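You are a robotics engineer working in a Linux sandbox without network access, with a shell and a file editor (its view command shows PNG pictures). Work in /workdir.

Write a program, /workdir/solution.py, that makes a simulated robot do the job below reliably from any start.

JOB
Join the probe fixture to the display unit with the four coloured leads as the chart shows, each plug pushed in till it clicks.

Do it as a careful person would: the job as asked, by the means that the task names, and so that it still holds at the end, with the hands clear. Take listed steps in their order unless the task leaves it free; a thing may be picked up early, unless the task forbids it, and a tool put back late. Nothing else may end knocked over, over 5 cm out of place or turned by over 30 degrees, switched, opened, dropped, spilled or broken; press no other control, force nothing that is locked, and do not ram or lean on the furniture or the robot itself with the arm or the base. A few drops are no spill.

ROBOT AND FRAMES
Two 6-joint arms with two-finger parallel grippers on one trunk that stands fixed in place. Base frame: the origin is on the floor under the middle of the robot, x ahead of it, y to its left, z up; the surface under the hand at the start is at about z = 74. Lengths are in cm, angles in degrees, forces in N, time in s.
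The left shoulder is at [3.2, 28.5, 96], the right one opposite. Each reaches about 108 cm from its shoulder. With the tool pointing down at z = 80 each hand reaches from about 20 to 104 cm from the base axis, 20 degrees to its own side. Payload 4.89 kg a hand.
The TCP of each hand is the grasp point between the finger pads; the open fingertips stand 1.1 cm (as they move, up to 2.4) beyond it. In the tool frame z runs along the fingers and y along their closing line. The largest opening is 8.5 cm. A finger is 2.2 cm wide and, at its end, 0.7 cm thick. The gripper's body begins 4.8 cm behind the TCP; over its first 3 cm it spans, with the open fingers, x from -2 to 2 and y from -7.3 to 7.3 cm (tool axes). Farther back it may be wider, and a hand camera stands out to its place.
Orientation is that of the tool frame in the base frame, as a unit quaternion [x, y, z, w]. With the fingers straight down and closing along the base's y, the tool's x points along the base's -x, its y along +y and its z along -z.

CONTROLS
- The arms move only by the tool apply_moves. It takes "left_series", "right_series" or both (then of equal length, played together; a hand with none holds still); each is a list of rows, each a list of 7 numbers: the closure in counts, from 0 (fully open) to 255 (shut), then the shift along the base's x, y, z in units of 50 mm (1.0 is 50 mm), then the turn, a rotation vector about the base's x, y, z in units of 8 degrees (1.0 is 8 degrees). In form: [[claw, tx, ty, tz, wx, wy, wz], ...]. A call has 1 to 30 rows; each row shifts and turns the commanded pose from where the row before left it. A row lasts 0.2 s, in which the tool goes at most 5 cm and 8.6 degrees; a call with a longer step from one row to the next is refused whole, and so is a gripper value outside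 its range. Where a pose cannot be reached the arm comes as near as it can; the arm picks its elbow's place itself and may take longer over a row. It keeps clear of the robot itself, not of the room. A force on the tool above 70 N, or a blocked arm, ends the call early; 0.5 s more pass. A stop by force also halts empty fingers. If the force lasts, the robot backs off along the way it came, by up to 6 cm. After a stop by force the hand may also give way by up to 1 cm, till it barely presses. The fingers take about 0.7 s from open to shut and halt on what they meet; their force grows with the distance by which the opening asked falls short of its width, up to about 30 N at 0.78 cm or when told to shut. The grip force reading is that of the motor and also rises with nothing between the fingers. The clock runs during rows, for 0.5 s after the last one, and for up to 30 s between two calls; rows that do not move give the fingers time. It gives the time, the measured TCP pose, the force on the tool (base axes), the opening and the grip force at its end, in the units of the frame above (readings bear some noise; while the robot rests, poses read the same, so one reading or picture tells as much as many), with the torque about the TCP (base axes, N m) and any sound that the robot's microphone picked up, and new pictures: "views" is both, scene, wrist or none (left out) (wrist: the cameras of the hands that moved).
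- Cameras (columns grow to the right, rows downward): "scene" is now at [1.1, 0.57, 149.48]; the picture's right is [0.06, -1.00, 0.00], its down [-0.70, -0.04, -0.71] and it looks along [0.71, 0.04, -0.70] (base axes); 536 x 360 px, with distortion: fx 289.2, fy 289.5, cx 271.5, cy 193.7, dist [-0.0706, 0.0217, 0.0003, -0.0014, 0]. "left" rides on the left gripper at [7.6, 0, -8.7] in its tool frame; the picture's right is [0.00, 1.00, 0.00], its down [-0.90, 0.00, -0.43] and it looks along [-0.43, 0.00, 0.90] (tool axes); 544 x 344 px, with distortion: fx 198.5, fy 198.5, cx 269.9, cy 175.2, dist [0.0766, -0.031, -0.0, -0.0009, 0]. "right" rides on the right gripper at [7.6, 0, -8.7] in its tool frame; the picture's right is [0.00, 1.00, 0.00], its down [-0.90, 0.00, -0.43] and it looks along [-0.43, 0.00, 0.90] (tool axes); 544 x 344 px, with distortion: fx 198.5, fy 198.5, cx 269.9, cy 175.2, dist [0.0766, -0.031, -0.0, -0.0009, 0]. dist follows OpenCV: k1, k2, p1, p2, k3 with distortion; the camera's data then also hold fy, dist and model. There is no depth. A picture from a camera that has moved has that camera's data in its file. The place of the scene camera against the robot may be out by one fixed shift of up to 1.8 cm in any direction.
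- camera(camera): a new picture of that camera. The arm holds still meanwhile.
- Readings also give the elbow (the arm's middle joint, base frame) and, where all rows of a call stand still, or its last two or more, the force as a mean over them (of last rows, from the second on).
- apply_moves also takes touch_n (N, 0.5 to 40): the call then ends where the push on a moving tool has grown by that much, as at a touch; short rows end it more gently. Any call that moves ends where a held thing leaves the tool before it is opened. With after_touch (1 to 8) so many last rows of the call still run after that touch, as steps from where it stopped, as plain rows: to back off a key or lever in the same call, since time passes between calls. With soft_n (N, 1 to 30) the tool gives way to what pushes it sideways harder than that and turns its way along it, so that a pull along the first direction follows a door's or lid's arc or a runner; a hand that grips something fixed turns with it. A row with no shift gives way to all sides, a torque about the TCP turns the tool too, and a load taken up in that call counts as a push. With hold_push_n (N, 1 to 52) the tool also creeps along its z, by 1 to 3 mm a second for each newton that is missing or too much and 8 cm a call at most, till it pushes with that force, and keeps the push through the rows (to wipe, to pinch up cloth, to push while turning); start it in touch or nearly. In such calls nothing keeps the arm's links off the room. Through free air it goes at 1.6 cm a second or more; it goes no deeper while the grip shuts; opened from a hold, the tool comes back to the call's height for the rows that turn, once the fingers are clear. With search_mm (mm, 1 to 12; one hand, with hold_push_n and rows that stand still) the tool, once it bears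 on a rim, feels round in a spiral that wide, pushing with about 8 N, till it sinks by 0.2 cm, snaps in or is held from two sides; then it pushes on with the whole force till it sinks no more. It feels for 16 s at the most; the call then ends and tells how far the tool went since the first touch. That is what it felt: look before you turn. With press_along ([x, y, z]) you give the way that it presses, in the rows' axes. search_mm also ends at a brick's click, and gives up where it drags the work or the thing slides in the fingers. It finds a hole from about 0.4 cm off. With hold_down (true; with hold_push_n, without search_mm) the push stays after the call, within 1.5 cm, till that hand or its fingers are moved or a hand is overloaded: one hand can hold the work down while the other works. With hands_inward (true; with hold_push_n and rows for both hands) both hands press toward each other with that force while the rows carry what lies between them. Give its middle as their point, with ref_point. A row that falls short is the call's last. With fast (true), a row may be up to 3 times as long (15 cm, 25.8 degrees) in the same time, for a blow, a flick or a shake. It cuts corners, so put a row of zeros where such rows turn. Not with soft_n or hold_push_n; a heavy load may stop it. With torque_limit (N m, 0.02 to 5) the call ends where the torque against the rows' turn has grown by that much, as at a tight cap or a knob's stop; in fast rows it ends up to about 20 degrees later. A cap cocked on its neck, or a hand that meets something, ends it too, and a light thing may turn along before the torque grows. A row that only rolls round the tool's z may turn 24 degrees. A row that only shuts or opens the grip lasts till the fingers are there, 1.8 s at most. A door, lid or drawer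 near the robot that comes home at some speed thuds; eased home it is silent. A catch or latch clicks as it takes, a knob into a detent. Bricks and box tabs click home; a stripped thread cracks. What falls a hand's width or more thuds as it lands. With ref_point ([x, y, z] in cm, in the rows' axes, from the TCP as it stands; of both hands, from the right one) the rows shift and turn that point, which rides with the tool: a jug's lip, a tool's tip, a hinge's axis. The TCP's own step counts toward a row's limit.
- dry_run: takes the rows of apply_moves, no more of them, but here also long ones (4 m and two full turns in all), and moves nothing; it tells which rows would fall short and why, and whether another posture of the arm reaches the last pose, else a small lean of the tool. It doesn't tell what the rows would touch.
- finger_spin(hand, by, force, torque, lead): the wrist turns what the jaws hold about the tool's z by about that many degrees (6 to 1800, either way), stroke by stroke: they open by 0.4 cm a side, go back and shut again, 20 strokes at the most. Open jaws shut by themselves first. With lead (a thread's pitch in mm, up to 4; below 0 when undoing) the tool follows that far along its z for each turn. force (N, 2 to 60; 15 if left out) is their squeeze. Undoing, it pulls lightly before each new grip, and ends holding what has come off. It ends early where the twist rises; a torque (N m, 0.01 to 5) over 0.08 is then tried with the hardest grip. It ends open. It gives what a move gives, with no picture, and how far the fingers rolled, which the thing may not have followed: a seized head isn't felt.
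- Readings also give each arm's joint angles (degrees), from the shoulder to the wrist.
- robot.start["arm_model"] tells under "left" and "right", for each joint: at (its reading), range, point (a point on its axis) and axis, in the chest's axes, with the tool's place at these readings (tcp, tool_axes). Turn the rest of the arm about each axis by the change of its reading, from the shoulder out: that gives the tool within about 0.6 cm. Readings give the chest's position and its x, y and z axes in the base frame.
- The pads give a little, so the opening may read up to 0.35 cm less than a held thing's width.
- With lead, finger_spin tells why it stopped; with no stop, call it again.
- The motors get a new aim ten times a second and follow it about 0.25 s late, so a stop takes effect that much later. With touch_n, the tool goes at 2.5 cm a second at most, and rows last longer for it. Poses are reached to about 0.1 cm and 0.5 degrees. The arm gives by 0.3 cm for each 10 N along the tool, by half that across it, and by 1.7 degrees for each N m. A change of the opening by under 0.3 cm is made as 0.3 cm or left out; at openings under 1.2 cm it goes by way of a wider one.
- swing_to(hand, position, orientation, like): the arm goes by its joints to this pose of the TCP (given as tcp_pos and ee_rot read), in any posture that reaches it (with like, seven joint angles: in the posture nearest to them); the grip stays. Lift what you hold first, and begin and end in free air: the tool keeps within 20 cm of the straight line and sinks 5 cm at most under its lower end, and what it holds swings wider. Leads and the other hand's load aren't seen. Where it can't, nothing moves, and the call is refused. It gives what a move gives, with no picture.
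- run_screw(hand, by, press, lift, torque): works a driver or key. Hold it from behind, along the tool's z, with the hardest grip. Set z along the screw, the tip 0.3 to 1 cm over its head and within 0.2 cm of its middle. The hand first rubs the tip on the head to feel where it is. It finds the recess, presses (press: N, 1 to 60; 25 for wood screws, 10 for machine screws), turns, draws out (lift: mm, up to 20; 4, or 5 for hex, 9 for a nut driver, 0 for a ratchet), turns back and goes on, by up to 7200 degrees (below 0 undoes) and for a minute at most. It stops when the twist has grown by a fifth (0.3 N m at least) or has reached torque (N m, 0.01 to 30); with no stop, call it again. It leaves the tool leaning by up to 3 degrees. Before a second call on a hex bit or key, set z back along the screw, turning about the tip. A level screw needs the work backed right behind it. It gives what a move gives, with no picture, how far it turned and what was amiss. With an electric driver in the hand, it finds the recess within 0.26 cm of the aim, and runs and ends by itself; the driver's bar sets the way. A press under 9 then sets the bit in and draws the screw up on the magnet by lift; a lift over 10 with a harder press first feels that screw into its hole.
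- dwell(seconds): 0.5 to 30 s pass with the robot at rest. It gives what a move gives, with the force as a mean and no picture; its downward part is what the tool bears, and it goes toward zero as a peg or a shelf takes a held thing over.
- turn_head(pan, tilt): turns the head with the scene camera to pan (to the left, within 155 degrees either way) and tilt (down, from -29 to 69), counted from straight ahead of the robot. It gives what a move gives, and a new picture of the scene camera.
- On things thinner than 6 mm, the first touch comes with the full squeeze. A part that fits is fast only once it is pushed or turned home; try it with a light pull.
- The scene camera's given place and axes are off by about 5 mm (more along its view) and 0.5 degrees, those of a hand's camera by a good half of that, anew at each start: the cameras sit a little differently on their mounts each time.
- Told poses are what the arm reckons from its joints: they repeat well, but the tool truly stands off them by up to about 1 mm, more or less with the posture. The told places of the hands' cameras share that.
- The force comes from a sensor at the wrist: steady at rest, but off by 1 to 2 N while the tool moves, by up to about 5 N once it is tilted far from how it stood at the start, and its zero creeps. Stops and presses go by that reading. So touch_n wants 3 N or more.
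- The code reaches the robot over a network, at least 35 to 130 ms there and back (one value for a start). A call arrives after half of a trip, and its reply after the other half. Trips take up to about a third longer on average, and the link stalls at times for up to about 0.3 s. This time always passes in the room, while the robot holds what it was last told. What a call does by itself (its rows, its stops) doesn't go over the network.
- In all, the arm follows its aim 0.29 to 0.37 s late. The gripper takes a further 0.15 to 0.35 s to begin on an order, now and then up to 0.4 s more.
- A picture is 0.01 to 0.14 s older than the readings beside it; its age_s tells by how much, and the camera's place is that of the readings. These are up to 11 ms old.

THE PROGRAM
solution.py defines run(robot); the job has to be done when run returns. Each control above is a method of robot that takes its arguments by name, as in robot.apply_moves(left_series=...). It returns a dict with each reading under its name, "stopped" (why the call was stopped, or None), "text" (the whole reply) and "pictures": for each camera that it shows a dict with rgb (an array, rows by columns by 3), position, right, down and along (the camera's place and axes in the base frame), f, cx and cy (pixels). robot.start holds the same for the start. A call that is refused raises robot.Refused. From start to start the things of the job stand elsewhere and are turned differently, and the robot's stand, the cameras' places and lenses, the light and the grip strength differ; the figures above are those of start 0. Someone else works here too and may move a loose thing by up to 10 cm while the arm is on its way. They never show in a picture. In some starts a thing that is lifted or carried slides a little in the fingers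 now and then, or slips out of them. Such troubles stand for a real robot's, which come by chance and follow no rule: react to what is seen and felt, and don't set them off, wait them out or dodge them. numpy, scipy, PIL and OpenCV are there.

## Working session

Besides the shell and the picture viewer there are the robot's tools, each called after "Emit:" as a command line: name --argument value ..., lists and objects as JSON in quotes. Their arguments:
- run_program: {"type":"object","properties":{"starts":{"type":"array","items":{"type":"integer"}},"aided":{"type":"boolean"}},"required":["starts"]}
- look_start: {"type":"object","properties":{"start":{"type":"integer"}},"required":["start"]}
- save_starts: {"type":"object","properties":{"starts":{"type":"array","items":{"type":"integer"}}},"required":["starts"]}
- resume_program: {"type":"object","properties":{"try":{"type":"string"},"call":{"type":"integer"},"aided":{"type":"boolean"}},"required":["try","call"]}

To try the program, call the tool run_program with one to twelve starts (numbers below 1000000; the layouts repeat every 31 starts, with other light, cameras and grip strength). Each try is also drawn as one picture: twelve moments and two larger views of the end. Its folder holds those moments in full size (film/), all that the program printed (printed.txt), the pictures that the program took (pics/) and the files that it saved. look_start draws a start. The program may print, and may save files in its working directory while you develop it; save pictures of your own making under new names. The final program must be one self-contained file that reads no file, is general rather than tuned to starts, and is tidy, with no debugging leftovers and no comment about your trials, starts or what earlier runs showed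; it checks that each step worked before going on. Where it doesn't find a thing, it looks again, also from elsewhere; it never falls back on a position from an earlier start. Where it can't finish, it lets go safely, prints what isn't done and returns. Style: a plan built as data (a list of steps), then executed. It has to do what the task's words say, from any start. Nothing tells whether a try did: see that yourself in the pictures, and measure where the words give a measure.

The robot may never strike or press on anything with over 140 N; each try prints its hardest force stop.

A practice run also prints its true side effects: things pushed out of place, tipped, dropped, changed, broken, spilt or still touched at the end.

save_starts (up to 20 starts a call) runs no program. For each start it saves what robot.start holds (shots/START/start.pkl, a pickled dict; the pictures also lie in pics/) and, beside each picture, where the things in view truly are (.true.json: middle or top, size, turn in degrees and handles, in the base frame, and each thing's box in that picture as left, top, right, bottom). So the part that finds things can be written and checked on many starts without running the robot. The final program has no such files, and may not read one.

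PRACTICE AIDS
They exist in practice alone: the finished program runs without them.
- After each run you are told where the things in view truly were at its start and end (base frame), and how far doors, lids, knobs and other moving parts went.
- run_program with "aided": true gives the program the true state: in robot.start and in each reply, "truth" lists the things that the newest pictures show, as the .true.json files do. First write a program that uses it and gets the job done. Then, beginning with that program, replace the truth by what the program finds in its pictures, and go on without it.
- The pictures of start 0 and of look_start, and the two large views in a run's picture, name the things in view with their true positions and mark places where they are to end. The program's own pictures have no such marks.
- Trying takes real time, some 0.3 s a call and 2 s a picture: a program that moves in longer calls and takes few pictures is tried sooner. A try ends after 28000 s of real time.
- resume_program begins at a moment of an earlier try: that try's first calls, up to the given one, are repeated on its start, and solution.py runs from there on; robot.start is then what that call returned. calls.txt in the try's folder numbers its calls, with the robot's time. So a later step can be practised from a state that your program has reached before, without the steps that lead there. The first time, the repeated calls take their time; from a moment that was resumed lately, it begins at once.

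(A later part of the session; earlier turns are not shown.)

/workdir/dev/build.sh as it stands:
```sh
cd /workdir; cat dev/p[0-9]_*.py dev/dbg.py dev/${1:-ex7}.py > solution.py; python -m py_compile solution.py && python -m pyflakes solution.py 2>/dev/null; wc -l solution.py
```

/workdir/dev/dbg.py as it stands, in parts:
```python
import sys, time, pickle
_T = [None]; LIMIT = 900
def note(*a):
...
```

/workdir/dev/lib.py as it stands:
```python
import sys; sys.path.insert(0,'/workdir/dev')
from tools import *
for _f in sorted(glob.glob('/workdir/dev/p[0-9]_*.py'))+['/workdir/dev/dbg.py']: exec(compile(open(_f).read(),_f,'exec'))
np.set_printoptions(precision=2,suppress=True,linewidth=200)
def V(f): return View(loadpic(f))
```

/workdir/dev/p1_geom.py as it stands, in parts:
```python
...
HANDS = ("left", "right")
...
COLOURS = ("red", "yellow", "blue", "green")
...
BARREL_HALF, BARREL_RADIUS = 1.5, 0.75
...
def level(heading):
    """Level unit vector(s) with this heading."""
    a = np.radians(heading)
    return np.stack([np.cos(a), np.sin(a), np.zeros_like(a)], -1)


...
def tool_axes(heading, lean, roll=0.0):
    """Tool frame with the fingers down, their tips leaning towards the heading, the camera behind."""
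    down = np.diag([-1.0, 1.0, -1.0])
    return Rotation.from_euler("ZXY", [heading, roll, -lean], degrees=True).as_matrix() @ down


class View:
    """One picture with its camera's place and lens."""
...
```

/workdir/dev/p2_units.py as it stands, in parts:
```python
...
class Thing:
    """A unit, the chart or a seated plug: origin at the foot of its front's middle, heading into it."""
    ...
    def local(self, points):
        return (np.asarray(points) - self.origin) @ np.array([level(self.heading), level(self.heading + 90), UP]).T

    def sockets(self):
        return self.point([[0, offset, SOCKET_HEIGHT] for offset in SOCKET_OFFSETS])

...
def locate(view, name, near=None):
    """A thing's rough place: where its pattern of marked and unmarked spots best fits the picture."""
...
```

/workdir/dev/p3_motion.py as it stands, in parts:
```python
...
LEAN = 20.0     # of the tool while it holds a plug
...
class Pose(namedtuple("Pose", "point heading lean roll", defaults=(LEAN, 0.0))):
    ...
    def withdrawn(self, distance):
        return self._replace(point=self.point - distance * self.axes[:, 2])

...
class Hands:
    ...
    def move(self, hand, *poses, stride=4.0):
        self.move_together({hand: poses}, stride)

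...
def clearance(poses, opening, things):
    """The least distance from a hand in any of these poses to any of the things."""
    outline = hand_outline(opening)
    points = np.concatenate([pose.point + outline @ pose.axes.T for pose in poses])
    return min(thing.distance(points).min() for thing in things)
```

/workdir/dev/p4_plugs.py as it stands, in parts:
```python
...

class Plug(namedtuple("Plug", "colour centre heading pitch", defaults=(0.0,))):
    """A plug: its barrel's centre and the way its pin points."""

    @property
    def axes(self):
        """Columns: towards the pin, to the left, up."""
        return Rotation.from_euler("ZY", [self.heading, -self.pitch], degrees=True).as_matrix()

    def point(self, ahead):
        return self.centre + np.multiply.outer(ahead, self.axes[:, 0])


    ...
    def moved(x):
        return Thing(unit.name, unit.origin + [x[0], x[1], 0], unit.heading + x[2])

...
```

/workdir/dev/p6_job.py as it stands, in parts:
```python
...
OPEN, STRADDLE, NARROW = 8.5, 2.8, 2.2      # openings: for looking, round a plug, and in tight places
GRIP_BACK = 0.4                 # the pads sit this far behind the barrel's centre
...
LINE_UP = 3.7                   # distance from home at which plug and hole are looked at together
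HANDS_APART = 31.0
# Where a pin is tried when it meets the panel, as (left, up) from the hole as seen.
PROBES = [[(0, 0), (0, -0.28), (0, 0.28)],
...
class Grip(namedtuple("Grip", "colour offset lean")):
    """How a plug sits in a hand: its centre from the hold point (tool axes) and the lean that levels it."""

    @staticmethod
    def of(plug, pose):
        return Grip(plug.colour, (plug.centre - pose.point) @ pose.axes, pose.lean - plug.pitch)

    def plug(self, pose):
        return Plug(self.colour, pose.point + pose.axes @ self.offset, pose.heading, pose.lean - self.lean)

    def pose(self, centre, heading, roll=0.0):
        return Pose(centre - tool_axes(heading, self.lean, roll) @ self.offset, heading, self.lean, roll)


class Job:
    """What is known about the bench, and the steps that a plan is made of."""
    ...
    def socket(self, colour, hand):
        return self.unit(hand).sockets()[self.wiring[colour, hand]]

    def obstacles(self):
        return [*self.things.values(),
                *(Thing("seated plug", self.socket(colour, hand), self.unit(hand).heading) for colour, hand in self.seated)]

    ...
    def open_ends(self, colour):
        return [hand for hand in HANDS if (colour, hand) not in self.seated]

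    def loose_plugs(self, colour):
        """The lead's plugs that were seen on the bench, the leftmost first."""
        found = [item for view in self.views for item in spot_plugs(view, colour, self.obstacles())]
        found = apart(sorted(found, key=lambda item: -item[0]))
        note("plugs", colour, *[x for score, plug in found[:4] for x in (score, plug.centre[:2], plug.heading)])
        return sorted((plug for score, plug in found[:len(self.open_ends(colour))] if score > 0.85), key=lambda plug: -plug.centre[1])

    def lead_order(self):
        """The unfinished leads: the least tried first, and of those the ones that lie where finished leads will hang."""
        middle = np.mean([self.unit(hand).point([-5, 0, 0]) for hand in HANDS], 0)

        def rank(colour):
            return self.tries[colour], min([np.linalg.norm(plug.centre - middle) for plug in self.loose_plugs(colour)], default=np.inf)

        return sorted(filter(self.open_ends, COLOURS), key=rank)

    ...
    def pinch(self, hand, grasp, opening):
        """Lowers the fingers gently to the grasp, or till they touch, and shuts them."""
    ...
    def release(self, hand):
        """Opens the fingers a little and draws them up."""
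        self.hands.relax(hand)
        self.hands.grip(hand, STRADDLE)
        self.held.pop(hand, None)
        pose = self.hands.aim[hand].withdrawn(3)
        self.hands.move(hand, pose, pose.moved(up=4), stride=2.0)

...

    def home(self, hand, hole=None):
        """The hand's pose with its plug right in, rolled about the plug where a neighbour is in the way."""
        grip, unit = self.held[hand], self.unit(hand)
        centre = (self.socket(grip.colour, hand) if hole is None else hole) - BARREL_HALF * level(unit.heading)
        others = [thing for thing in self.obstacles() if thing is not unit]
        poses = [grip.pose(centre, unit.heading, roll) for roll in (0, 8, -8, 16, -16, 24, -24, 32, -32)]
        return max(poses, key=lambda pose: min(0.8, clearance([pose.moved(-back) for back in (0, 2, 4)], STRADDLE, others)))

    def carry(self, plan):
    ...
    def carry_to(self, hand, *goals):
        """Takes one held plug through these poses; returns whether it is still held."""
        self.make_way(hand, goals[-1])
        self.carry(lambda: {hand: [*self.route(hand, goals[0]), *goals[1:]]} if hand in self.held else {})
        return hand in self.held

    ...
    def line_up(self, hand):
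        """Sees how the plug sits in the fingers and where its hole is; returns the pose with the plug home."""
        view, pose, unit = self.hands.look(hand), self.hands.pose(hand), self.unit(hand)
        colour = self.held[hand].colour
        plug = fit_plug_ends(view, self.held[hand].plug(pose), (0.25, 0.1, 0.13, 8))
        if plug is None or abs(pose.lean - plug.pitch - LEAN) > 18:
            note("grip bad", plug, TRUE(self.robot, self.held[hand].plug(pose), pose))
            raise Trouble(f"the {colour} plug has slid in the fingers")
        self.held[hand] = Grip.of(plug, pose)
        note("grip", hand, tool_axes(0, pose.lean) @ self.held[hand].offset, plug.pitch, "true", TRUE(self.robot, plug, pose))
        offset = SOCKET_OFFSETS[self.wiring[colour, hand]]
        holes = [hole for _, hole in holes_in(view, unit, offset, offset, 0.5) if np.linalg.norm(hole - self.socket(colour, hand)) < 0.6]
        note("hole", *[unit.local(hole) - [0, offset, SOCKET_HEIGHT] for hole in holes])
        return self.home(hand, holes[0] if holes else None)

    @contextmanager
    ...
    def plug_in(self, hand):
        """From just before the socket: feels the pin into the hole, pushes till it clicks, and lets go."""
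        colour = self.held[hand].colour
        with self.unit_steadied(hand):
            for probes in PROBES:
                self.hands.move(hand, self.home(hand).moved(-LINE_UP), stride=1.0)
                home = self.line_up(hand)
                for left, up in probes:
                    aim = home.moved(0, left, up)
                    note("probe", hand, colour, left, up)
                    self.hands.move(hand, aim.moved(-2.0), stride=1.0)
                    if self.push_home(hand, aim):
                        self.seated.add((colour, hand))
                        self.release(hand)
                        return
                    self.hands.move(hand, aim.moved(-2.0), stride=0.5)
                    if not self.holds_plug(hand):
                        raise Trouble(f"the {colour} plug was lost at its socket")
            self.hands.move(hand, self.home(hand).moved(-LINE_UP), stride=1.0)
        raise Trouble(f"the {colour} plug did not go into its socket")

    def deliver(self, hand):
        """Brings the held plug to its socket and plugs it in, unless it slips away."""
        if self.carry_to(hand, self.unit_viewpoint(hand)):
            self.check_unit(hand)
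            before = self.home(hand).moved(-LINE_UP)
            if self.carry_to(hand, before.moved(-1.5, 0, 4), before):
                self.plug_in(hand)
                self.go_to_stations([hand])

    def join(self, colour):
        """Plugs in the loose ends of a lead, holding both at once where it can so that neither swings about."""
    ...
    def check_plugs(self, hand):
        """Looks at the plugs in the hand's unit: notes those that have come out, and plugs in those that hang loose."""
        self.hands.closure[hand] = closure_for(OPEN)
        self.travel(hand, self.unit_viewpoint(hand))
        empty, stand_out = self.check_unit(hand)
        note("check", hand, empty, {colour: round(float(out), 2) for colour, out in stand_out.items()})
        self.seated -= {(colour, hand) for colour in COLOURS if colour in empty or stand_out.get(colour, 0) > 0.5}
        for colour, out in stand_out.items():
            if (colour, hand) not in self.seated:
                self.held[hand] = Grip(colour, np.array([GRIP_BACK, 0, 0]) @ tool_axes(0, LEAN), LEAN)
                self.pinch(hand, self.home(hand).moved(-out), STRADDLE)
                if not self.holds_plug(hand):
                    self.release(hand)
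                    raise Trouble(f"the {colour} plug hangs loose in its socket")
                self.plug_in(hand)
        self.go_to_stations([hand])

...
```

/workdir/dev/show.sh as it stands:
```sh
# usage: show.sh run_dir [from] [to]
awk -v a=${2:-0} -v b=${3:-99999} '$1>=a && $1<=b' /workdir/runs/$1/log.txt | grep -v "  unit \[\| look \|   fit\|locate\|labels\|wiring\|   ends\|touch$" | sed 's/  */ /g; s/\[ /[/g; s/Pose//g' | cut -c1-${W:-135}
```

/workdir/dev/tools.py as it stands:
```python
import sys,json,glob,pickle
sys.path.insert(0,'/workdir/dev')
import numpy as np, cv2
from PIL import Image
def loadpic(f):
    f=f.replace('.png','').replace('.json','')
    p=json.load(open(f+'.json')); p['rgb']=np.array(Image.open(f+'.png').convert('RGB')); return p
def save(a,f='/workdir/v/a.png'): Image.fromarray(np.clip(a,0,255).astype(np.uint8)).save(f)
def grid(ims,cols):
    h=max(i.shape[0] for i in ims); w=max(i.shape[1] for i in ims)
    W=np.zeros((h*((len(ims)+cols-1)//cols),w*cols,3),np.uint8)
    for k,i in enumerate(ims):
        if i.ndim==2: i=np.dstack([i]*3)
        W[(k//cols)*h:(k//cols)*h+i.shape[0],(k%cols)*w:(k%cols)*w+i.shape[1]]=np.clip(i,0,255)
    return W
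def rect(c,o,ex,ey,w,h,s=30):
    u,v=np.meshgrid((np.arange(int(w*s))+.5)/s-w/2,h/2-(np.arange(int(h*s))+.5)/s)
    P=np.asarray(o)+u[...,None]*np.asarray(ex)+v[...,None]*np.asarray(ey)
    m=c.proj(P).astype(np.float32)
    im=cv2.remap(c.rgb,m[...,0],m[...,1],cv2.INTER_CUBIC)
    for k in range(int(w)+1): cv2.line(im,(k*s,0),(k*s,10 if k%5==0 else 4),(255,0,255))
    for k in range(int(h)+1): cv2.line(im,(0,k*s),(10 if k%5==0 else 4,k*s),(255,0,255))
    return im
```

```bash
cd /workdir/dev && cat > t10.py <<'EOF'
from lib import *
L={}
for s in range(16):
    d=pickle.load(open(f'/workdir/shots/{s}/start.pkl','rb'))
    sv=View(d['pictures']['scene']); th={n:locate(sv,n) for n in ('fixture','display','chart')}
    L[s]={n:(t.origin,t.heading) for n,t in th.items() if t}
    f,d=th['fixture'],th['display']
    if not f or not d: print(s,L[s]); continue
    print(s,'fix',f.origin[:2].round(),round(f.heading),'disp',d.origin[:2].round(),round(d.heading),'chart',*( (th['chart'].origin[:2].round(),round(th['chart'].heading)) if th['chart'] else ()),'STEP in disp',(d.local(f.sockets()[3])[:2]-[0,9.5]).round(1), 'A in fix', (f.local(d.sockets()[0])[:2]+[0,9.5]).round(1))
pickle.dump(L,open('layouts.pkl','wb'))
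EOF
python t10.py
```

```text
locate fixture [83.3  11.08  7.6 ] 0.91
locate display [ 77.2  -12.85  -1.6 ] 1.00
locate chart [ 82.   -44.97  -6.8 ] 0.77
0 fix [83. 11.] 8 disp [ 77. -13.] -2 chart [ 82. -45.] -7 STEP in disp [6.5 7.8] A in fix [-8.1 -6.6]
locate fixture [93.38 22.88 25.6 ] 0.73
locate display [85.95  2.75 -2.8 ] 0.91
locate chart [ 85.98 -29.47 -10.6 ] 0.66
1 fix [93. 23.] 26 disp [86.  3.] -3 chart [ 86. -29.] -11 STEP in disp [9.7 4.9] A in fix [-12.1   0.6]
locate fixture [82.1 22.6  8.2] 0.76
locate display [86.73  0.7  -2.2 ] 1.00
locate chart [ 94.48 -30.77  -9.8 ] 0.38
2 fix [82. 23.] 8 disp [87.  1.] -2 chart STEP in disp [-4.2  5.4] A in fix [ 2.7 -6. ]
locate fixture [79.43 19.18 23.4 ] 0.71
locate display [78.1  -2.05  3.8 ] 1.00
locate chart [ 89.4  -32.87 -22.6 ] 0.57
3 fix [79. 19.] 23 disp [78. -2.] 4 chart [ 89. -33.] -23 STEP in disp [5.  5.1] A in fix [-7.3 -3. ]
locate fixture [78.95 11.5  -6.8 ] 0.97
locate display [ 82.93 -13.15   1.6 ] 1.00
locate chart [ 90.3 -43.4 -21.8] 0.66
4 fix [79. 12.] -7 disp [ 83. -13.] 2 chart [ 90. -43.] -22 STEP in disp [-4.3  8.4] A in fix [ 5.9 -7.7]
locate fixture [91.98 14.68  6.8 ] 0.77
locate display [82.28 -7.12 -1.4 ] 1.00
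locate chart [ 85.88 -41.25 -17.2 ] 0.49
5 fix [92. 15.] 7 disp [82. -7.] -1 chart [ 86. -41.] -17 STEP in disp [10.1  5.7] A in fix [-11.2  -4.2]
locate fixture [80.43 12.    9.6 ] 0.78
locate display [75.73 -8.87 -0.8 ] 0.99
locate chart [ 76.48 -41.07  -5.2 ] 0.61
6 fix [80. 12.] 10 disp [76. -9.] -1 chart [ 76. -41.] -5 STEP in disp [5.7 4.7] A in fix [-6.9 -3.5]
locate fixture [83.38 10.6   6.8 ] 0.89
locate display [ 85.58 -12.47  -3.  ] 1.00
locate chart [ 87.53 -43.87  -5.2 ] 0.75
7 fix [83. 11.] 7 disp [ 86. -12.] -3 chart [ 88. -44.] -5 STEP in disp [-2.2  6.6] A in fix [ 0.6 -6.9]
locate fixture [76.73 15.95 -9.8 ] 0.97
locate display [72.88 -9.45  2.2 ] 0.99
locate chart [ 82.55 -39.6  -21.  ] 0.76
8 fix [77. 16.] -10 disp [73. -9.] 2 chart [ 83. -40.] -21 STEP in disp [3.4 9. ] A in fix [-0.9 -9.4]
locate fixture [79.88 14.1  18.  ] 0.91
locate display [83.9  -7.77 -0.8 ] 1.00
locate chart [ 85.5 -41.1 -18. ] 0.67
9 fix [80. 14.] 18 disp [84. -8.] -1 chart [ 86. -41.] -18 STEP in disp [-2.1  5.8] A in fix [-0.7 -6. ]
locate fixture [81.08 11.8   3.8 ] 0.86
locate display [ 82.43 -12.3   -0.8 ] 1.00
locate chart [ 90.68 -43.87 -10.4 ] 0.66
10 fix [81. 12.] 4 disp [ 82. -12.] -1 chart [ 91. -44.] -10 STEP in disp [-1.1  7.7] A in fix [ 0.3 -7.8]
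locate fixture [83.2   7.58 12.8 ] 0.83
locate display [ 85.78 -13.3   -0.8 ] 1.00
locate chart [ 92.7  -45.15 -18.8 ] 0.73
11 fix [83.  8.] 13 disp [ 86. -13.] -1 chart [ 93. -45.] -19 STEP in disp [-1.2  4.6] A in fix [-0.5 -4.7]
locate fixture [92.43 20.2   2.2 ] 0.84
locate display [85.13 -3.35  5.2 ] 1.00
locate chart [ 93.   -32.42 -31.6 ] 0.57
12 fix [92. 20.] 2 disp [85. -3.] 5 chart [ 93. -32.] -32 STEP in disp [9.  6.4] A in fix [-8.6 -6.9]
locate fixture [81.   17.88 33.8 ] 0.71
locate display [76.  -3.8 -0.8] 1.00
locate chart [ 79.15 -33.22 -28.6 ] 0.75
13 fix [81. 18.] 34 disp [76. -4.] -1 chart [ 79. -33.] -29 STEP in disp [8.6 6.6] A in fix [-12.3  -0.1]
locate fixture [89.83 26.68 19.4 ] 0.82
locate display [88.    2.28  6.8 ] 1.00
locate chart [ 92.8  -30.67 -11.2 ] 0.56
14 fix [90. 27.] 19 disp [88.  2.] 7 chart [ 93. -31.] -11 STEP in disp [6.2 7.8] A in fix [-8.3 -6.2]
locate fixture [77.83  8.95  6.8 ] 0.94
locate display [ 78.6  -12.87  -0.2 ] 1.00
locate chart [ 81.08 -45.07 -19.4 ] 0.69
15 fix [78.  9.] 7 disp [ 79. -13.] 0 chart [ 81. -45.] -19 STEP in disp [-0.   5.5] A in fix [-1.  -5.4]
```

```bash
cd /workdir/dev && python - <<'EOF'
import re
p=open('p4_plugs.py').read()
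p=p.replace('''class Plug(namedtuple("Plug", "colour centre heading pitch", defaults=(0.0,))):
    """A plug: its barrel's centre and the way its pin points."""
''','''class Plug(namedtuple("Plug", "colour centre heading pitch roll", defaults=(0.0, 0.0))):
    """A plug: its barrel's centre, the way its pin points, and the roll of the hand that holds it."""
''')
p=p.replace('''Rotation.from_euler("ZY", [self.heading, -self.pitch], degrees=True)''','''Rotation.from_euler("ZXY", [self.heading, self.roll, -self.pitch], degrees=True)''')
open('p4_plugs.py','w').write(p)

p=open('p6_job.py').read()
p=p.replace('''    def plug(self, pose):
        return Plug(self.colour, pose.point + pose.axes @ self.offset, pose.heading, pose.lean - self.lean)
''','''    @staticmethod
    def proper(colour):
        return Grip(colour, np.array([GRIP_BACK, 0, 0]) @ tool_axes(0, LEAN), LEAN)

    def plug(self, pose):
        return Plug(self.colour, pose.point + pose.axes @ self.offset, pose.heading, pose.lean - self.lean, pose.roll)
''')
p=p.replace('''        """The unfinished leads: the least tried first, and of those the ones that lie where finished leads will hang."""
        middle = np.mean([self.unit(hand).point([-5, 0, 0]) for hand in HANDS], 0)

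        def rank(colour):
            return self.tries[colour], min([np.linalg.norm(plug.centre - middle) for plug in self.loose_plugs(colour)], default=np.inf)
''','''        """The unfinished leads: first one with a cornered socket, then those that lie where finished leads will hang."""
        middle = np.mean([self.unit(hand).point([-5, 0, 0]) for hand in HANDS], 0)

        def rank(colour):
            roll = max(abs(self.home(hand, Grip.proper(colour)).roll) for hand in self.open_ends(colour))
            distance = min([np.linalg.norm(plug.centre - middle) for plug in self.loose_plugs(colour)], default=np.inf)
            return self.tries[colour] // 3, -max(roll, 20), self.tries[colour], distance
''')
p=p.replace('''    def home(self, hand, hole=None):
        """The hand's pose with its plug right in, rolled about the plug where a neighbour is in the way."""
        grip, unit = self.held[hand], self.unit(hand)
        centre = (self.socket(grip.colour, hand) if hole is None else hole) - BARREL_HALF * level(unit.heading)
        others = [thing for thing in self.obstacles() if thing is not unit]
        poses = [grip.pose(centre, unit.heading, roll) for roll in (0, 8, -8, 16, -16, 24, -24, 32, -32)]
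        return max(poses, key=lambda pose: min(0.8, clearance([pose.moved(-back) for back in (0, 2, 4)], STRADDLE, others)))
''','''    def home(self, hand, grip=None):
        """The hand's pose with its plug right in, rolled about the plug where a neighbour is in the way."""
        grip, unit = grip or self.held[hand], self.unit(hand)
        centre = self.socket(grip.colour, hand) - BARREL_HALF * level(unit.heading)
        others = [thing for thing in self.obstacles() if thing is not unit]

        def room(roll):
            pose = Grip.proper(grip.colour).pose(centre, unit.heading, roll)
            return min(1.0, clearance([pose, pose.moved(-PROBE_BACK)], NARROW, others))

        return grip.pose(centre, unit.heading, max(sorted(range(-54, 55, 6), key=abs), key=room))

    def line_up_pose(self, hand):
        """A little before the socket, and to one side if it is in a corner."""
        home = self.home(hand)
        poses = [home.moved(-LINE_UP, side) for side in (0, 0.5, -0.5, 1, -1, 1.5, -1.5)]
        return max(poses, key=lambda pose: min(1.0, self.room([pose], NARROW)))
''')
p=p.replace('''        return self.home(hand, holes[0] if holes else None)
''','''        home = self.home(hand)
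        return home._replace(point=home.point + holes[0] - self.socket(colour, hand)) if holes else home
''')
p=p.replace("self.hands.move(hand, self.home(hand).moved(-LINE_UP), stride=1.0)","self.hands.move(hand, self.line_up_pose(hand), stride=1.0)")
p=p.replace("aim.moved(-2.0)","aim.moved(-PROBE_BACK)")
p=p.replace('''            before = self.home(hand).moved(-LINE_UP)
            if self.carry_to(hand, before.moved(-1.5, 0, 4), before):''','''            before = self.line_up_pose(hand)
            if self.carry_to(hand, before.withdrawn(4), before):''')
p=p.replace('''self.held[hand] = Grip(colour, np.array([GRIP_BACK, 0, 0]) @ tool_axes(0, LEAN), LEAN)
                self.pinch(hand, self.home(hand).moved(-out), STRADDLE)''','''self.held[hand] = Grip.proper(colour)
                grasp = self.home(hand).moved(-out)
                self.pinch(hand, grasp, NARROW if grasp.roll else STRADDLE)''')
p=p.replace('''        self.hands.grip(hand, STRADDLE)
        self.held.pop(hand, None)''','''        self.hands.grip(hand, NARROW if abs(self.hands.aim[hand].roll) > 10 else STRADDLE)
        self.held.pop(hand, None)''')
p=p.replace('''HANDS_APART = 31.0
''','''PROBE_BACK = 1.9                # distance from home at which the pin is clear of the panel
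HANDS_APART = 31.0
''')
open('p6_job.py','w').write(p)
EOF
cat > t9.py <<'EOF'
from lib import *
import pickle
L=pickle.load(open('layouts.pkl','rb'))
L[1]=pickle.load(open('../runs/012_start1/state.pkl','rb'))['things']
d=Thing('display',[85,0,74],0)
for k,(back,lat,h) in enumerate([(11,4.1,35),(8,4.3,27),(11,4.6,0)]):
    f=Thing('fixture',[0,0,74],h); f=Thing('fixture',d.point([back,9.5+lat,4])-f.sockets()[3]+[0,0,74],h)
    L[100+k]={'display':(d.origin,0),'fixture':(f.origin,h)}
for s,th in L.items():
    job=Job.__new__(Job)
    job.things={n:Thing(n,*v) for n,v in th.items()}
    job.wiring={('red','left'):0,('yellow','left'):1,('blue','left'):2,('green','left'):3,('red','right'):1,('yellow','right'):0,('blue','right'):3,('green','right'):2}
    out=[]
    for colour,hand in (('green','left'),('blue','left'),('yellow','right'),('blue','right')):
      for full in (0,1):
        job.seated={(c,h) for c in COLOURS if c!=colour for h in HANDS} if full else set()
        job.held={hand:Grip.proper(colour)}
        h=job.home(hand); b=job.line_up_pose(hand); others=[t for t in job.obstacles() if t is not job.unit(hand)]
        r=[clearance([p],NARROW,others) for p in (h,h.moved(-PROBE_BACK),b,b.withdrawn(2),b.withdrawn(4))]
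        if h.roll or min(r)<0.95: out.append(f"{colour[0]}{hand[0]}{full} r{h.roll} s{(b.point-h.point)@level(h.heading+90):.1f} "+'/'.join('%.1f'%x for x in r))
    print(s,' | '.join(out))
EOF
python t9.py
```

```text
0 gl0 r-6 s-0.0 1.6/1.9/3.0/4.0/4.6 | gl1 r-6 s-0.0 1.3/1.3/1.3/2.2/3.6
1 gl0 r-54 s1.5 1.7/0.8/1.4/2.4/3.6 | gl1 r-36 s1.0 0.2/0.1/0.4/0.7/1.9 | bl0 r-12 s-0.0 1.2/1.4/1.5/2.1/2.7 | bl1 r-12 s-0.0 1.1/1.1/1.3/1.9/2.7
2 
3 gl0 r-24 s0.5 2.0/1.3/1.4/2.4/3.6 | gl1 r-18 s-0.0 0.9/1.0/0.9/1.5/2.8
4 
5 gl0 r-24 s-0.0 1.8/2.1/2.4/3.2/4.1 | gl1 r-18 s-0.0 0.8/1.0/1.1/1.6/2.6
6 gl0 r-24 s-0.0 1.9/1.6/1.4/2.3/3.6 | gl1 r-18 s-0.0 0.9/1.0/1.1/1.6/2.9
7 
8 
9 
10 
11 
12 gl0 r-12 s-0.0 1.9/2.0/2.8/3.6/4.4 | gl1 r-12 s-0.0 1.1/1.1/1.3/1.9/3.3
13 gl0 r-36 s-0.0 2.1/1.5/1.1/1.7/2.6 | gl1 r-30 s-0.0 0.3/0.5/1.0/1.1/2.2 | bl0 r-6 s-0.0 1.6/1.7/1.8/1.8/2.0 | bl1 r-6 s-0.0 1.3/1.3/1.3/1.8/2.0
14 gl0 r-6 s0.0 1.5/1.7/2.7/3.8/4.4 | gl1 r-6 s0.0 1.3/1.3/1.3/2.2/3.6
15 
100 gl0 r-54 s1.5 1.2/0.1/0.3/1.2/2.1 | gl1 r-48 s1.5 -0.3/-0.1/0.1/0.7/1.5 | bl0 r-24 s-0.0 1.5/1.0/1.3/2.1/3.0 | bl1 r-24 s-0.0 0.7/0.9/1.1/1.3/2.6
101 gl0 r-54 s1.5 1.6/0.8/1.3/2.3/3.5 | gl1 r-36 s1.0 0.2/0.2/0.4/0.7/1.9 | bl0 r-12 s-0.0 1.9/2.0/2.1/2.9/3.7 | bl1 r-12 s-0.0 1.1/1.1/1.3/1.9/3.3
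102 gl0 r-24 s-0.0 1.7/2.0/2.2/3.0/3.9 | gl1 r-24 s-0.0 0.7/0.9/1.1/1.3/2.6
```

```bash
cd /workdir/dev && python - <<'EOF'
p=open('p6_job.py').read()
p=p.replace('''            return min(1.0, clearance([pose, pose.moved(-PROBE_BACK)], NARROW, others))

        return grip.pose(centre, unit.heading, max(sorted(range(-54, 55, 6), key=abs), key=room))''','''            return min(1.0, clearance([pose, pose.moved(-PROBE_BACK)], NARROW, others)) - 0.015 * abs(roll)

        return grip.pose(centre, unit.heading, max(range(-48, 49, 6), key=room))''')
open('p6_job.py','w').write(p)
EOF
python t9.py | grep " r"; sed -i 's/LIMIT = 900/LIMIT = 650/' dbg.py; sh build.sh
```

```text
0 gl0 r-6 s-0.0 1.6/1.9/3.0/4.0/4.6 | gl1 r-6 s-0.0 1.3/1.3/1.3/2.2/3.6
1 gl0 r-48 s1.5 1.5/0.7/1.2/2.2/3.3 | gl1 r-36 s1.0 0.2/0.1/0.4/0.7/1.9 | bl0 r-12 s-0.0 1.2/1.4/1.5/2.1/2.7 | bl1 r-12 s-0.0 1.1/1.1/1.3/1.9/2.7
3 gl0 r-18 s0.5 0.9/1.2/1.3/2.0/3.2 | gl1 r-18 s-0.0 0.9/1.0/0.9/1.5/2.8
5 gl0 r-24 s-0.0 1.8/2.1/2.4/3.2/4.1 | gl1 r-18 s-0.0 0.8/1.0/1.1/1.6/2.6
6 gl0 r-24 s-0.0 1.9/1.6/1.4/2.3/3.6 | gl1 r-18 s-0.0 0.9/1.0/1.1/1.6/2.9
12 gl0 r-12 s-0.0 1.9/2.0/2.8/3.6/4.4 | gl1 r-12 s-0.0 1.1/1.1/1.3/1.9/3.3
13 gl0 r-36 s-0.0 2.1/1.5/1.1/1.7/2.6 | gl1 r-24 s0.5 0.2/0.2/0.7/1.1/2.4 | bl0 r-6 s-0.0 1.6/1.7/1.8/1.8/2.0 | bl1 r-6 s-0.0 1.3/1.3/1.3/1.8/2.0
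14 gl0 r-6 s0.0 1.5/1.7/2.7/3.8/4.4 | gl1 r-6 s0.0 1.3/1.3/1.3/2.2/3.6
100 gl0 r-48 s1.5 1.0/-0.1/0.1/0.9/1.9 | gl1 r-48 s1.5 -0.3/-0.1/0.1/0.7/1.5 | bl0 r-24 s-0.0 1.5/1.0/1.3/2.1/3.0 | bl1 r-24 s-0.0 0.7/0.9/1.1/1.3/2.6
101 gl0 r-48 s1.5 1.5/0.6/1.1/2.1/3.2 | gl1 r-36 s1.0 0.2/0.2/0.4/0.7/1.9 | bl0 r-6 s-0.0 1.0/1.0/1.4/2.1/2.8 | bl1 r-6 s-0.0 1.0/1.0/1.3/2.1/2.8
102 gl0 r-24 s-0.0 1.7/2.0/2.2/3.0/3.9 | gl1 r-18 s-0.0 0.7/0.9/1.1/1.6/2.5
1448 solution.py
```

Emit:
run_program --starts '[32,13]' --aided true

```text
start 32: the program ran to its end; ended at 463 s after 271 calls; force stops 1, the hardest at 70 N; side effects: none; picture: runs/013_start32/film.png
truly, at the start (base frame, cm): red lead middle [77.6, 7.0, 74.3]; red plug middle [80.8, 36.3, 74.7], turned -6.0 degrees; red plug middle [74.5, -22.4, 74.7], turned -6.0 degrees; yellow lead middle [65.1, 17.7, 74.6]; yellow plug middle [71.6, 46.3, 74.7], turned 164.0 degrees; yellow plug middle [59.9, -11.4, 74.7], turned -15.0 degrees; blue lead middle [81.2, 20.9, 74.3]; blue plug middle [83.8, 50.3, 74.7], turned 175.0 degrees; blue plug middle [79.2, -8.6, 74.7], turned -4.0 degrees; green lead middle [67.3, 8.1, 74.3]; green plug middle [67.4, 37.3, 74.7], turned -2.0 degrees; green plug middle [65.5, -21.2, 74.7], turned 179.0 degrees
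truly, at the end (base frame, cm): red lead middle [74.4, 10.5, 75.8]; red plug middle [88.7, 28.1, 78.0], turned -62.0 degrees; red plug middle [85.6, 4.8, 78.0], turned -90.0 degrees; yellow lead middle [74.5, 11.6, 75.8]; yellow plug middle [90.7, 24.0, 78.0], turned 116.0 degrees; yellow plug middle [85.6, 9.4, 78.0], turned 92.0 degrees; blue lead middle [75.3, 5.9, 75.5]; blue plug middle [92.8, 19.9, 78.0], turned 114.0 degrees; blue plug middle [85.6, -4.4, 78.0], turned 93.0 degrees; green lead middle [75.6, 7.0, 75.8]; green plug middle [94.8, 15.7, 78.0], turned -63.0 degrees; green plug middle [85.6, 0.2, 78.0], turned -90.0 degrees; display unit middle [93.6, 2.5, 83.2], turned -90.0 degrees; wiring chart middle [95.8, -31.5, 87.3], turned -100.0 degrees
join green: the green plug was not caught
All four leads are plugged in as the chart shows.

start 13: the program ran to its end; ended at 455 s after 248 calls; force stops 0; side effects: none; picture: runs/013_start13/film.png
truly, at the start (base frame, cm): red lead middle [66.3, -0.8, 74.3]; red plug middle [64.4, 28.7, 74.7], turned 4.0 degrees; red plug middle [68.1, -30.2, 74.7], turned 4.0 degrees; yellow lead middle [55.7, 22.1, 74.4]; yellow plug middle [61.3, 51.0, 74.7], turned 173.0 degrees; yellow plug middle [49.8, -6.3, 74.7], turned -5.0 degrees; blue lead middle [66.8, 8.6, 74.5]; blue plug middle [66.2, 38.1, 74.7], turned -178.0 degrees; blue plug middle [68.7, -20.8, 74.7], turned 2.0 degrees; green lead middle [55.1, 9.9, 74.3]; green plug middle [54.2, 39.2, 74.7], turned -10.0 degrees; green plug middle [55.8, -19.6, 74.7], turned -179.0 degrees
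truly, at the end (base frame, cm): red lead middle [65.2, 3.6, 76.0]; red plug middle [77.0, 23.5, 78.0], turned -6.0 degrees; red plug middle [75.6, -0.3, 78.0], turned 97.0 degrees; yellow lead middle [64.1, 6.3, 75.8]; yellow plug middle [79.6, 19.7, 78.0], turned 123.0 degrees; yellow plug middle [75.6, 4.3, 78.0], turned 92.0 degrees; blue lead middle [65.3, 0.9, 75.7]; blue plug middle [82.1, 15.9, 78.0], turned 123.0 degrees; blue plug middle [75.7, -9.5, 78.0], turned 92.0 degrees; green lead middle [65.9, 1.1, 75.9]; green plug middle [84.7, 12.1, 78.0], turned -56.0 degrees; green plug middle [75.6, -4.9, 78.0], turned -90.0 degrees; display unit middle [83.6, -2.5, 83.2], turned -89.0 degrees
All four leads are plugged in as the chart shows.
```

```bash
cd /workdir; grep -n "stopped\|TROUBLE" runs/013_start32/log.txt | cut -c1-260; W=150 sh dev/show.sh 013_start32 0 190 | grep -v "steady\|plugs " | cut -c1-140; echo; W=150 sh dev/show.sh 013_start13 | grep "grip\|hole \|probe\|push\|stopped" | cut -c1-110 | head -24
```

```text
47: 52.5 #59    | stopped in row 1 (left hand): the force on the tool passed its limit at 70 N (the readings are from after the stop); the commanded pose is now the measured one
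49: 55.6 #61 TROUBLE join green the green plug was not caught
 2.4 #2 PLACED fixture [93.65 22.13 74. ] 28.60
 2.4 #2 PLACED display [87.28 1.83 74. ] -3.00
 2.4 #2 PLACED chart [87.38 -30.57 74. ] -9.00
 39.1 #44 TRUE fixture [93.09 22.46 74. ] 27.00 err [-0.06 0.07 0. ] -0.35
 39.1 #44 TRUE display [87. 2.5 74. ] 0.00 err [-0.07 -0.1 -0.04] 0.04
 39.1 #44 TRUE chart [86.3 -29.82 74. ] -10.00 err [0.66 -0.27 0. ] -0.60
 46.9 #55 hover left 1.42 [67.4 37.85 74.75] 87.00 fit [67.39 37.31 74.75] 88.35 0.01 true ([67.4, 37.3, 74.7], 88, 90)
 52.5 #59 | stopped in row 1 (left hand): the force on the tool passed its limit at 70 N (the readings are from after the stop); the command
 52.5 #59 pinch left False ([67.38 36.91 74.75] h88.4 l20.0 r0.0) [0.1 -0.25 0.85] 0.36 [1.3 -0.1 3.5]
 55.6 #61 TROUBLE join green the green plug was not caught
 65.7 #66 check left ['red', 'yellow', 'blue', 'green'] {}
 72.3 #69 check right ['yellow', 'red', 'green', 'blue'] {}
 81.6 #81 hover left 1.50 [66. 38.27 74.75] 103.00 fit [66.14 38.22 74.74] 100.11 0.00 true ([66.1, 38.2, 74.7], -80, 90)
 87.2 #85 pinch left True ([66.21 37.83 74.75] h100.1 l20.0 r0.0) [-0.01 0.02 0.3 ] 1.40 [1.3 0.3 1.7]
 90.5 #88 hover right 1.49 [65.52 -21.05 74.75] -93.00 fit [65.58 -20.63 74.74] -93.43 0.01 true ([65.6, -20.7, 74.7], 87, 90)
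 95.9 #92 pinch right False ([65.6 -20.23 74.75] h-93.4 l20.0 r0.0) [-0.07 -0.17 -0.05] 1.40 [-0.3 -0.5 1. ]
116.7 #98 grip left [0.32 0.02 -0.33] -0.67 true ([0.35, -0.24, -0.27], 90)
116.7 #98 hole [-0. -0.04 0.25]
116.7 #98 probe left green 0 0
120.7 #100 push left 13 -0.61 [-3.8 0.2 -3.1] 1.40
124.1 #101 | heard: snap
124.1 #101 push left 23 0.21 [-0.9 -0.1 -3.8] 1.40
152.7 #113 grip right [0.14 0.07 0. ] -0.38 true ([0.34, 0.09, 0.03], 90)
152.7 #113 hole [0. 0.02 -0. ]
152.7 #113 probe right green 0 0
156.6 #115 push right 13 -0.74 [-6.5 3.7 0. ] 1.40
159.2 #116 | heard: snap
159.2 #116 push right 23 -0.09 [-2.4 2.2 0.8] 1.40
175.6 #130 hover left 1.50 [83.72 50.4 74.75] 90.00 fit [83.86 50.25 74.74] 86.02 0.01 true ([83.8, 50.3, 74.7], 85, 90)
181.3 #134 pinch left False ([83.83 49.85 74.75] h86.0 l20.0 r0.0) [0.02 -0.05 -0.03] 1.40 [1.4 0.1 1.7]
185.0 #137 hover right 1.49 [79.12 -8.93 74.75] -96.00 fit [79.15 -8.52 74.74] -93.73 0.00 true ([79.2, -8.6, 74.7], 86, 90)

 90.5 #71 grip left [0.17 0.04 -0.01] -2.46 true ([0.44, -0.12, -0.05], 89)
 90.5 #71 hole [-0. -0.14 0.22]
 90.5 #71 probe left green 0 0
 95.1 #73 push left 13 -0.70 [-9.5 -3.4 -1.1] 1.39
 98.1 #74 push left 23 -0.11 [-29.8 -11.6 0.5] 1.39
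128.4 #86 grip right [0.42 0.11 0.01] -0.52 true ([0.42, -0.05, -0.06], 90)
128.4 #86 hole [-0. 0.07 0.03]
128.4 #86 probe right green 0 0
132.6 #88 push right 13 -0.54 [-7.2 -0.4 -2.3] 1.39
135.5 #89 push right 23 0.06 [-3.1 -0.4 -1.3] 1.39
187.3 #119 grip left [0.3 0.1 -0.1] -0.50 true ([0.48, -0.01, -0.12], 90)
187.3 #119 hole [0. 0.01 -0.01]
187.3 #119 probe left red 0 0
191.8 #121 push left 13 -0.70 [-3.5 -3.5 0.8] 1.49
194.8 #122 push left 23 0.20 [-18.6 -12.8 2.4] 1.49
221.7 #134 grip right [0.29 0.05 -0.08] 0.83 true ([0.18, -0.03, -0.03], 91)
221.7 #134 hole [-0. 0.03 0.01]
221.7 #134 probe right red 0 0
225.5 #136 push right 13 -1.18 [-2.6 -0.8 0.7] 1.49
226.7 #137 probe right red 0 -0.28
230.6 #139 push right 13 -0.52 [-5.1 0. 2.4] 1.49
233.6 #140 push right 23 0.34 [-27.3 -2.5 5.2] 1.49
287.7 #171 grip left [0.16 0.09 -0.07] -0.84 true ([0.37, -0.01, -0.07], 90)
287.7 #171 hole [0. -0. 0.]
```

View /workdir/runs/013_start32/film.png

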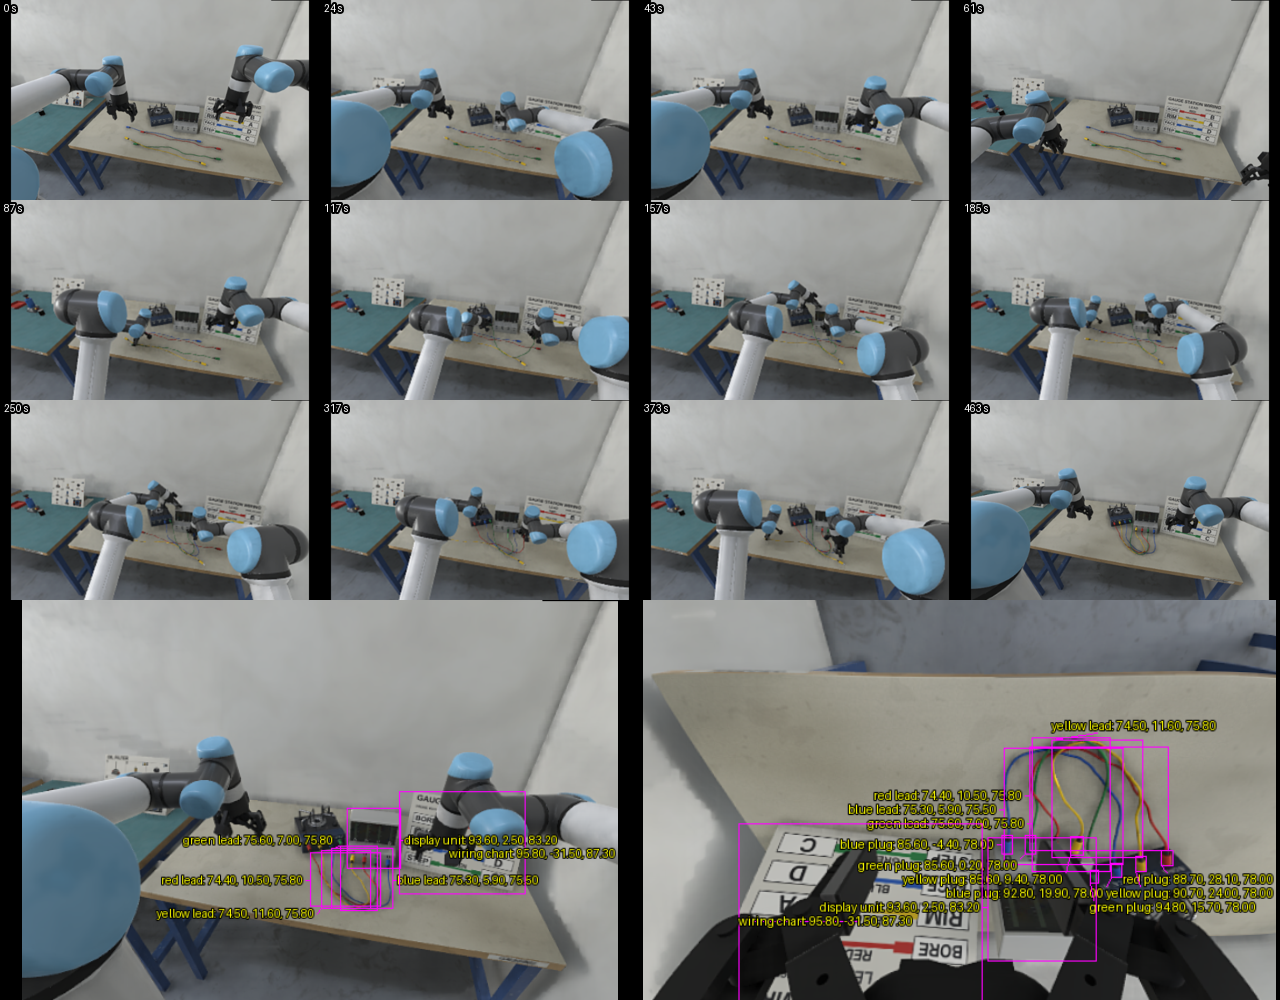

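```bash
cd /workdir && ls runs/013_start32/pics/*.png | sed -n 18,30p | xargs -n1 basename | tr '\n' ' '; sed -n 50,62p runs/013_start32/calls.txt | tr '\n' ';'; cat dev/mont.py; grep -n camera runs/013_start32/calls.txt | head -20 | tr '\n' ';'; ls runs/013_start32/pics/*.png | head -20 | xargs -n1 basename | tr '\n' ' '
```

```text
051_left.png 052_right.png 055_left.png 056_right.png 061_left.png 073_scene.png 075_left.png 079_right.png 083_left.png 084_right.png 086_left.png 087_right.png 093_left.png 50 43.3 s camera;51 43.5 s dry_run;52 43.6 s dry_run;53 43.6 s dry_run;54 46.9 s apply_moves;55 47.0 s camera;56 47.3 s dry_run;57 48.5 s apply_moves;58 51.0 s apply_moves;59 52.5 s apply_moves;60 54.1 s apply_moves;61 55.6 s apply_moves;62 58.9 s apply_moves;import sys
from PIL import Image, ImageDraw
out=sys.argv[1]; cols=int(sys.argv[2]); sc=float(sys.argv[3]); fs=sys.argv[4:]
ims=[]
for f in fs:
    im=Image.open(f).convert('RGB')
    if 'left' in f.split('/')[-1] or 'right' in f.split('/')[-1]: im=im.rotate(180)
    im=im.resize((int(im.width*sc),int(im.height*sc)),Image.BICUBIC); ImageDraw.Draw(im).text((3,3),'/'.join(f.split('/')[-3:]),fill=(255,0,255)); ims.append(im)
w=max(i.width for i in ims); h=max(i.height for i in ims)
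W=Image.new('RGB',(w*cols,h*((len(ims)+cols-1)//cols)))
for k,i in enumerate(ims): W.paste(i,((k%cols)*w,(k//cols)*h))
W.save(out)
2:2 2.5 s camera;5:5 6.9 s camera;8:8 8.4 s camera;11:11 10.5 s camera;14:14 12.3 s camera;17:17 14.7 s camera;20:20 16.5 s camera;24:24 23.6 s camera;27:27 26.3 s camera;30:30 28.3 s camera;33:33 30.3 s camera;36:36 32.4 s camera;40:40 34.7 s camera;44:44 39.2 s camera;46:46 41.3 s camera;47:47 41.4 s camera;49:49 43.2 s camera;50:50 43.3 s camera;55:55 47.0 s camera;64:64 61.4 s camera;000_left.png 000_right.png 000_scene.png 002_scene.png 005_left.png 009_left.png 012_left.png 015_left.png 019_left.png 022_left.png 027_right.png 030_right.png 033_right.png 037_right.png 040_right.png 044_right.png 049_right.png 051_left.png 052_right.png 055_left.png 
```

```bash
cd /workdir && python - <<'EOF'
from PIL import Image
a=Image.open('runs/013_start32/pics/061_left.png').rotate(180)
b=Image.open('runs/013_start32/pics/093_left.png').rotate(180)
W=Image.new('RGB',(1200,600))
for k,i in enumerate((a,b)): W.paste(i.crop((172,100,372,300)).resize((600,600),Image.BICUBIC),(600*k,0))
W.save('v/a.png')
EOF
```

```text
(no output)
```

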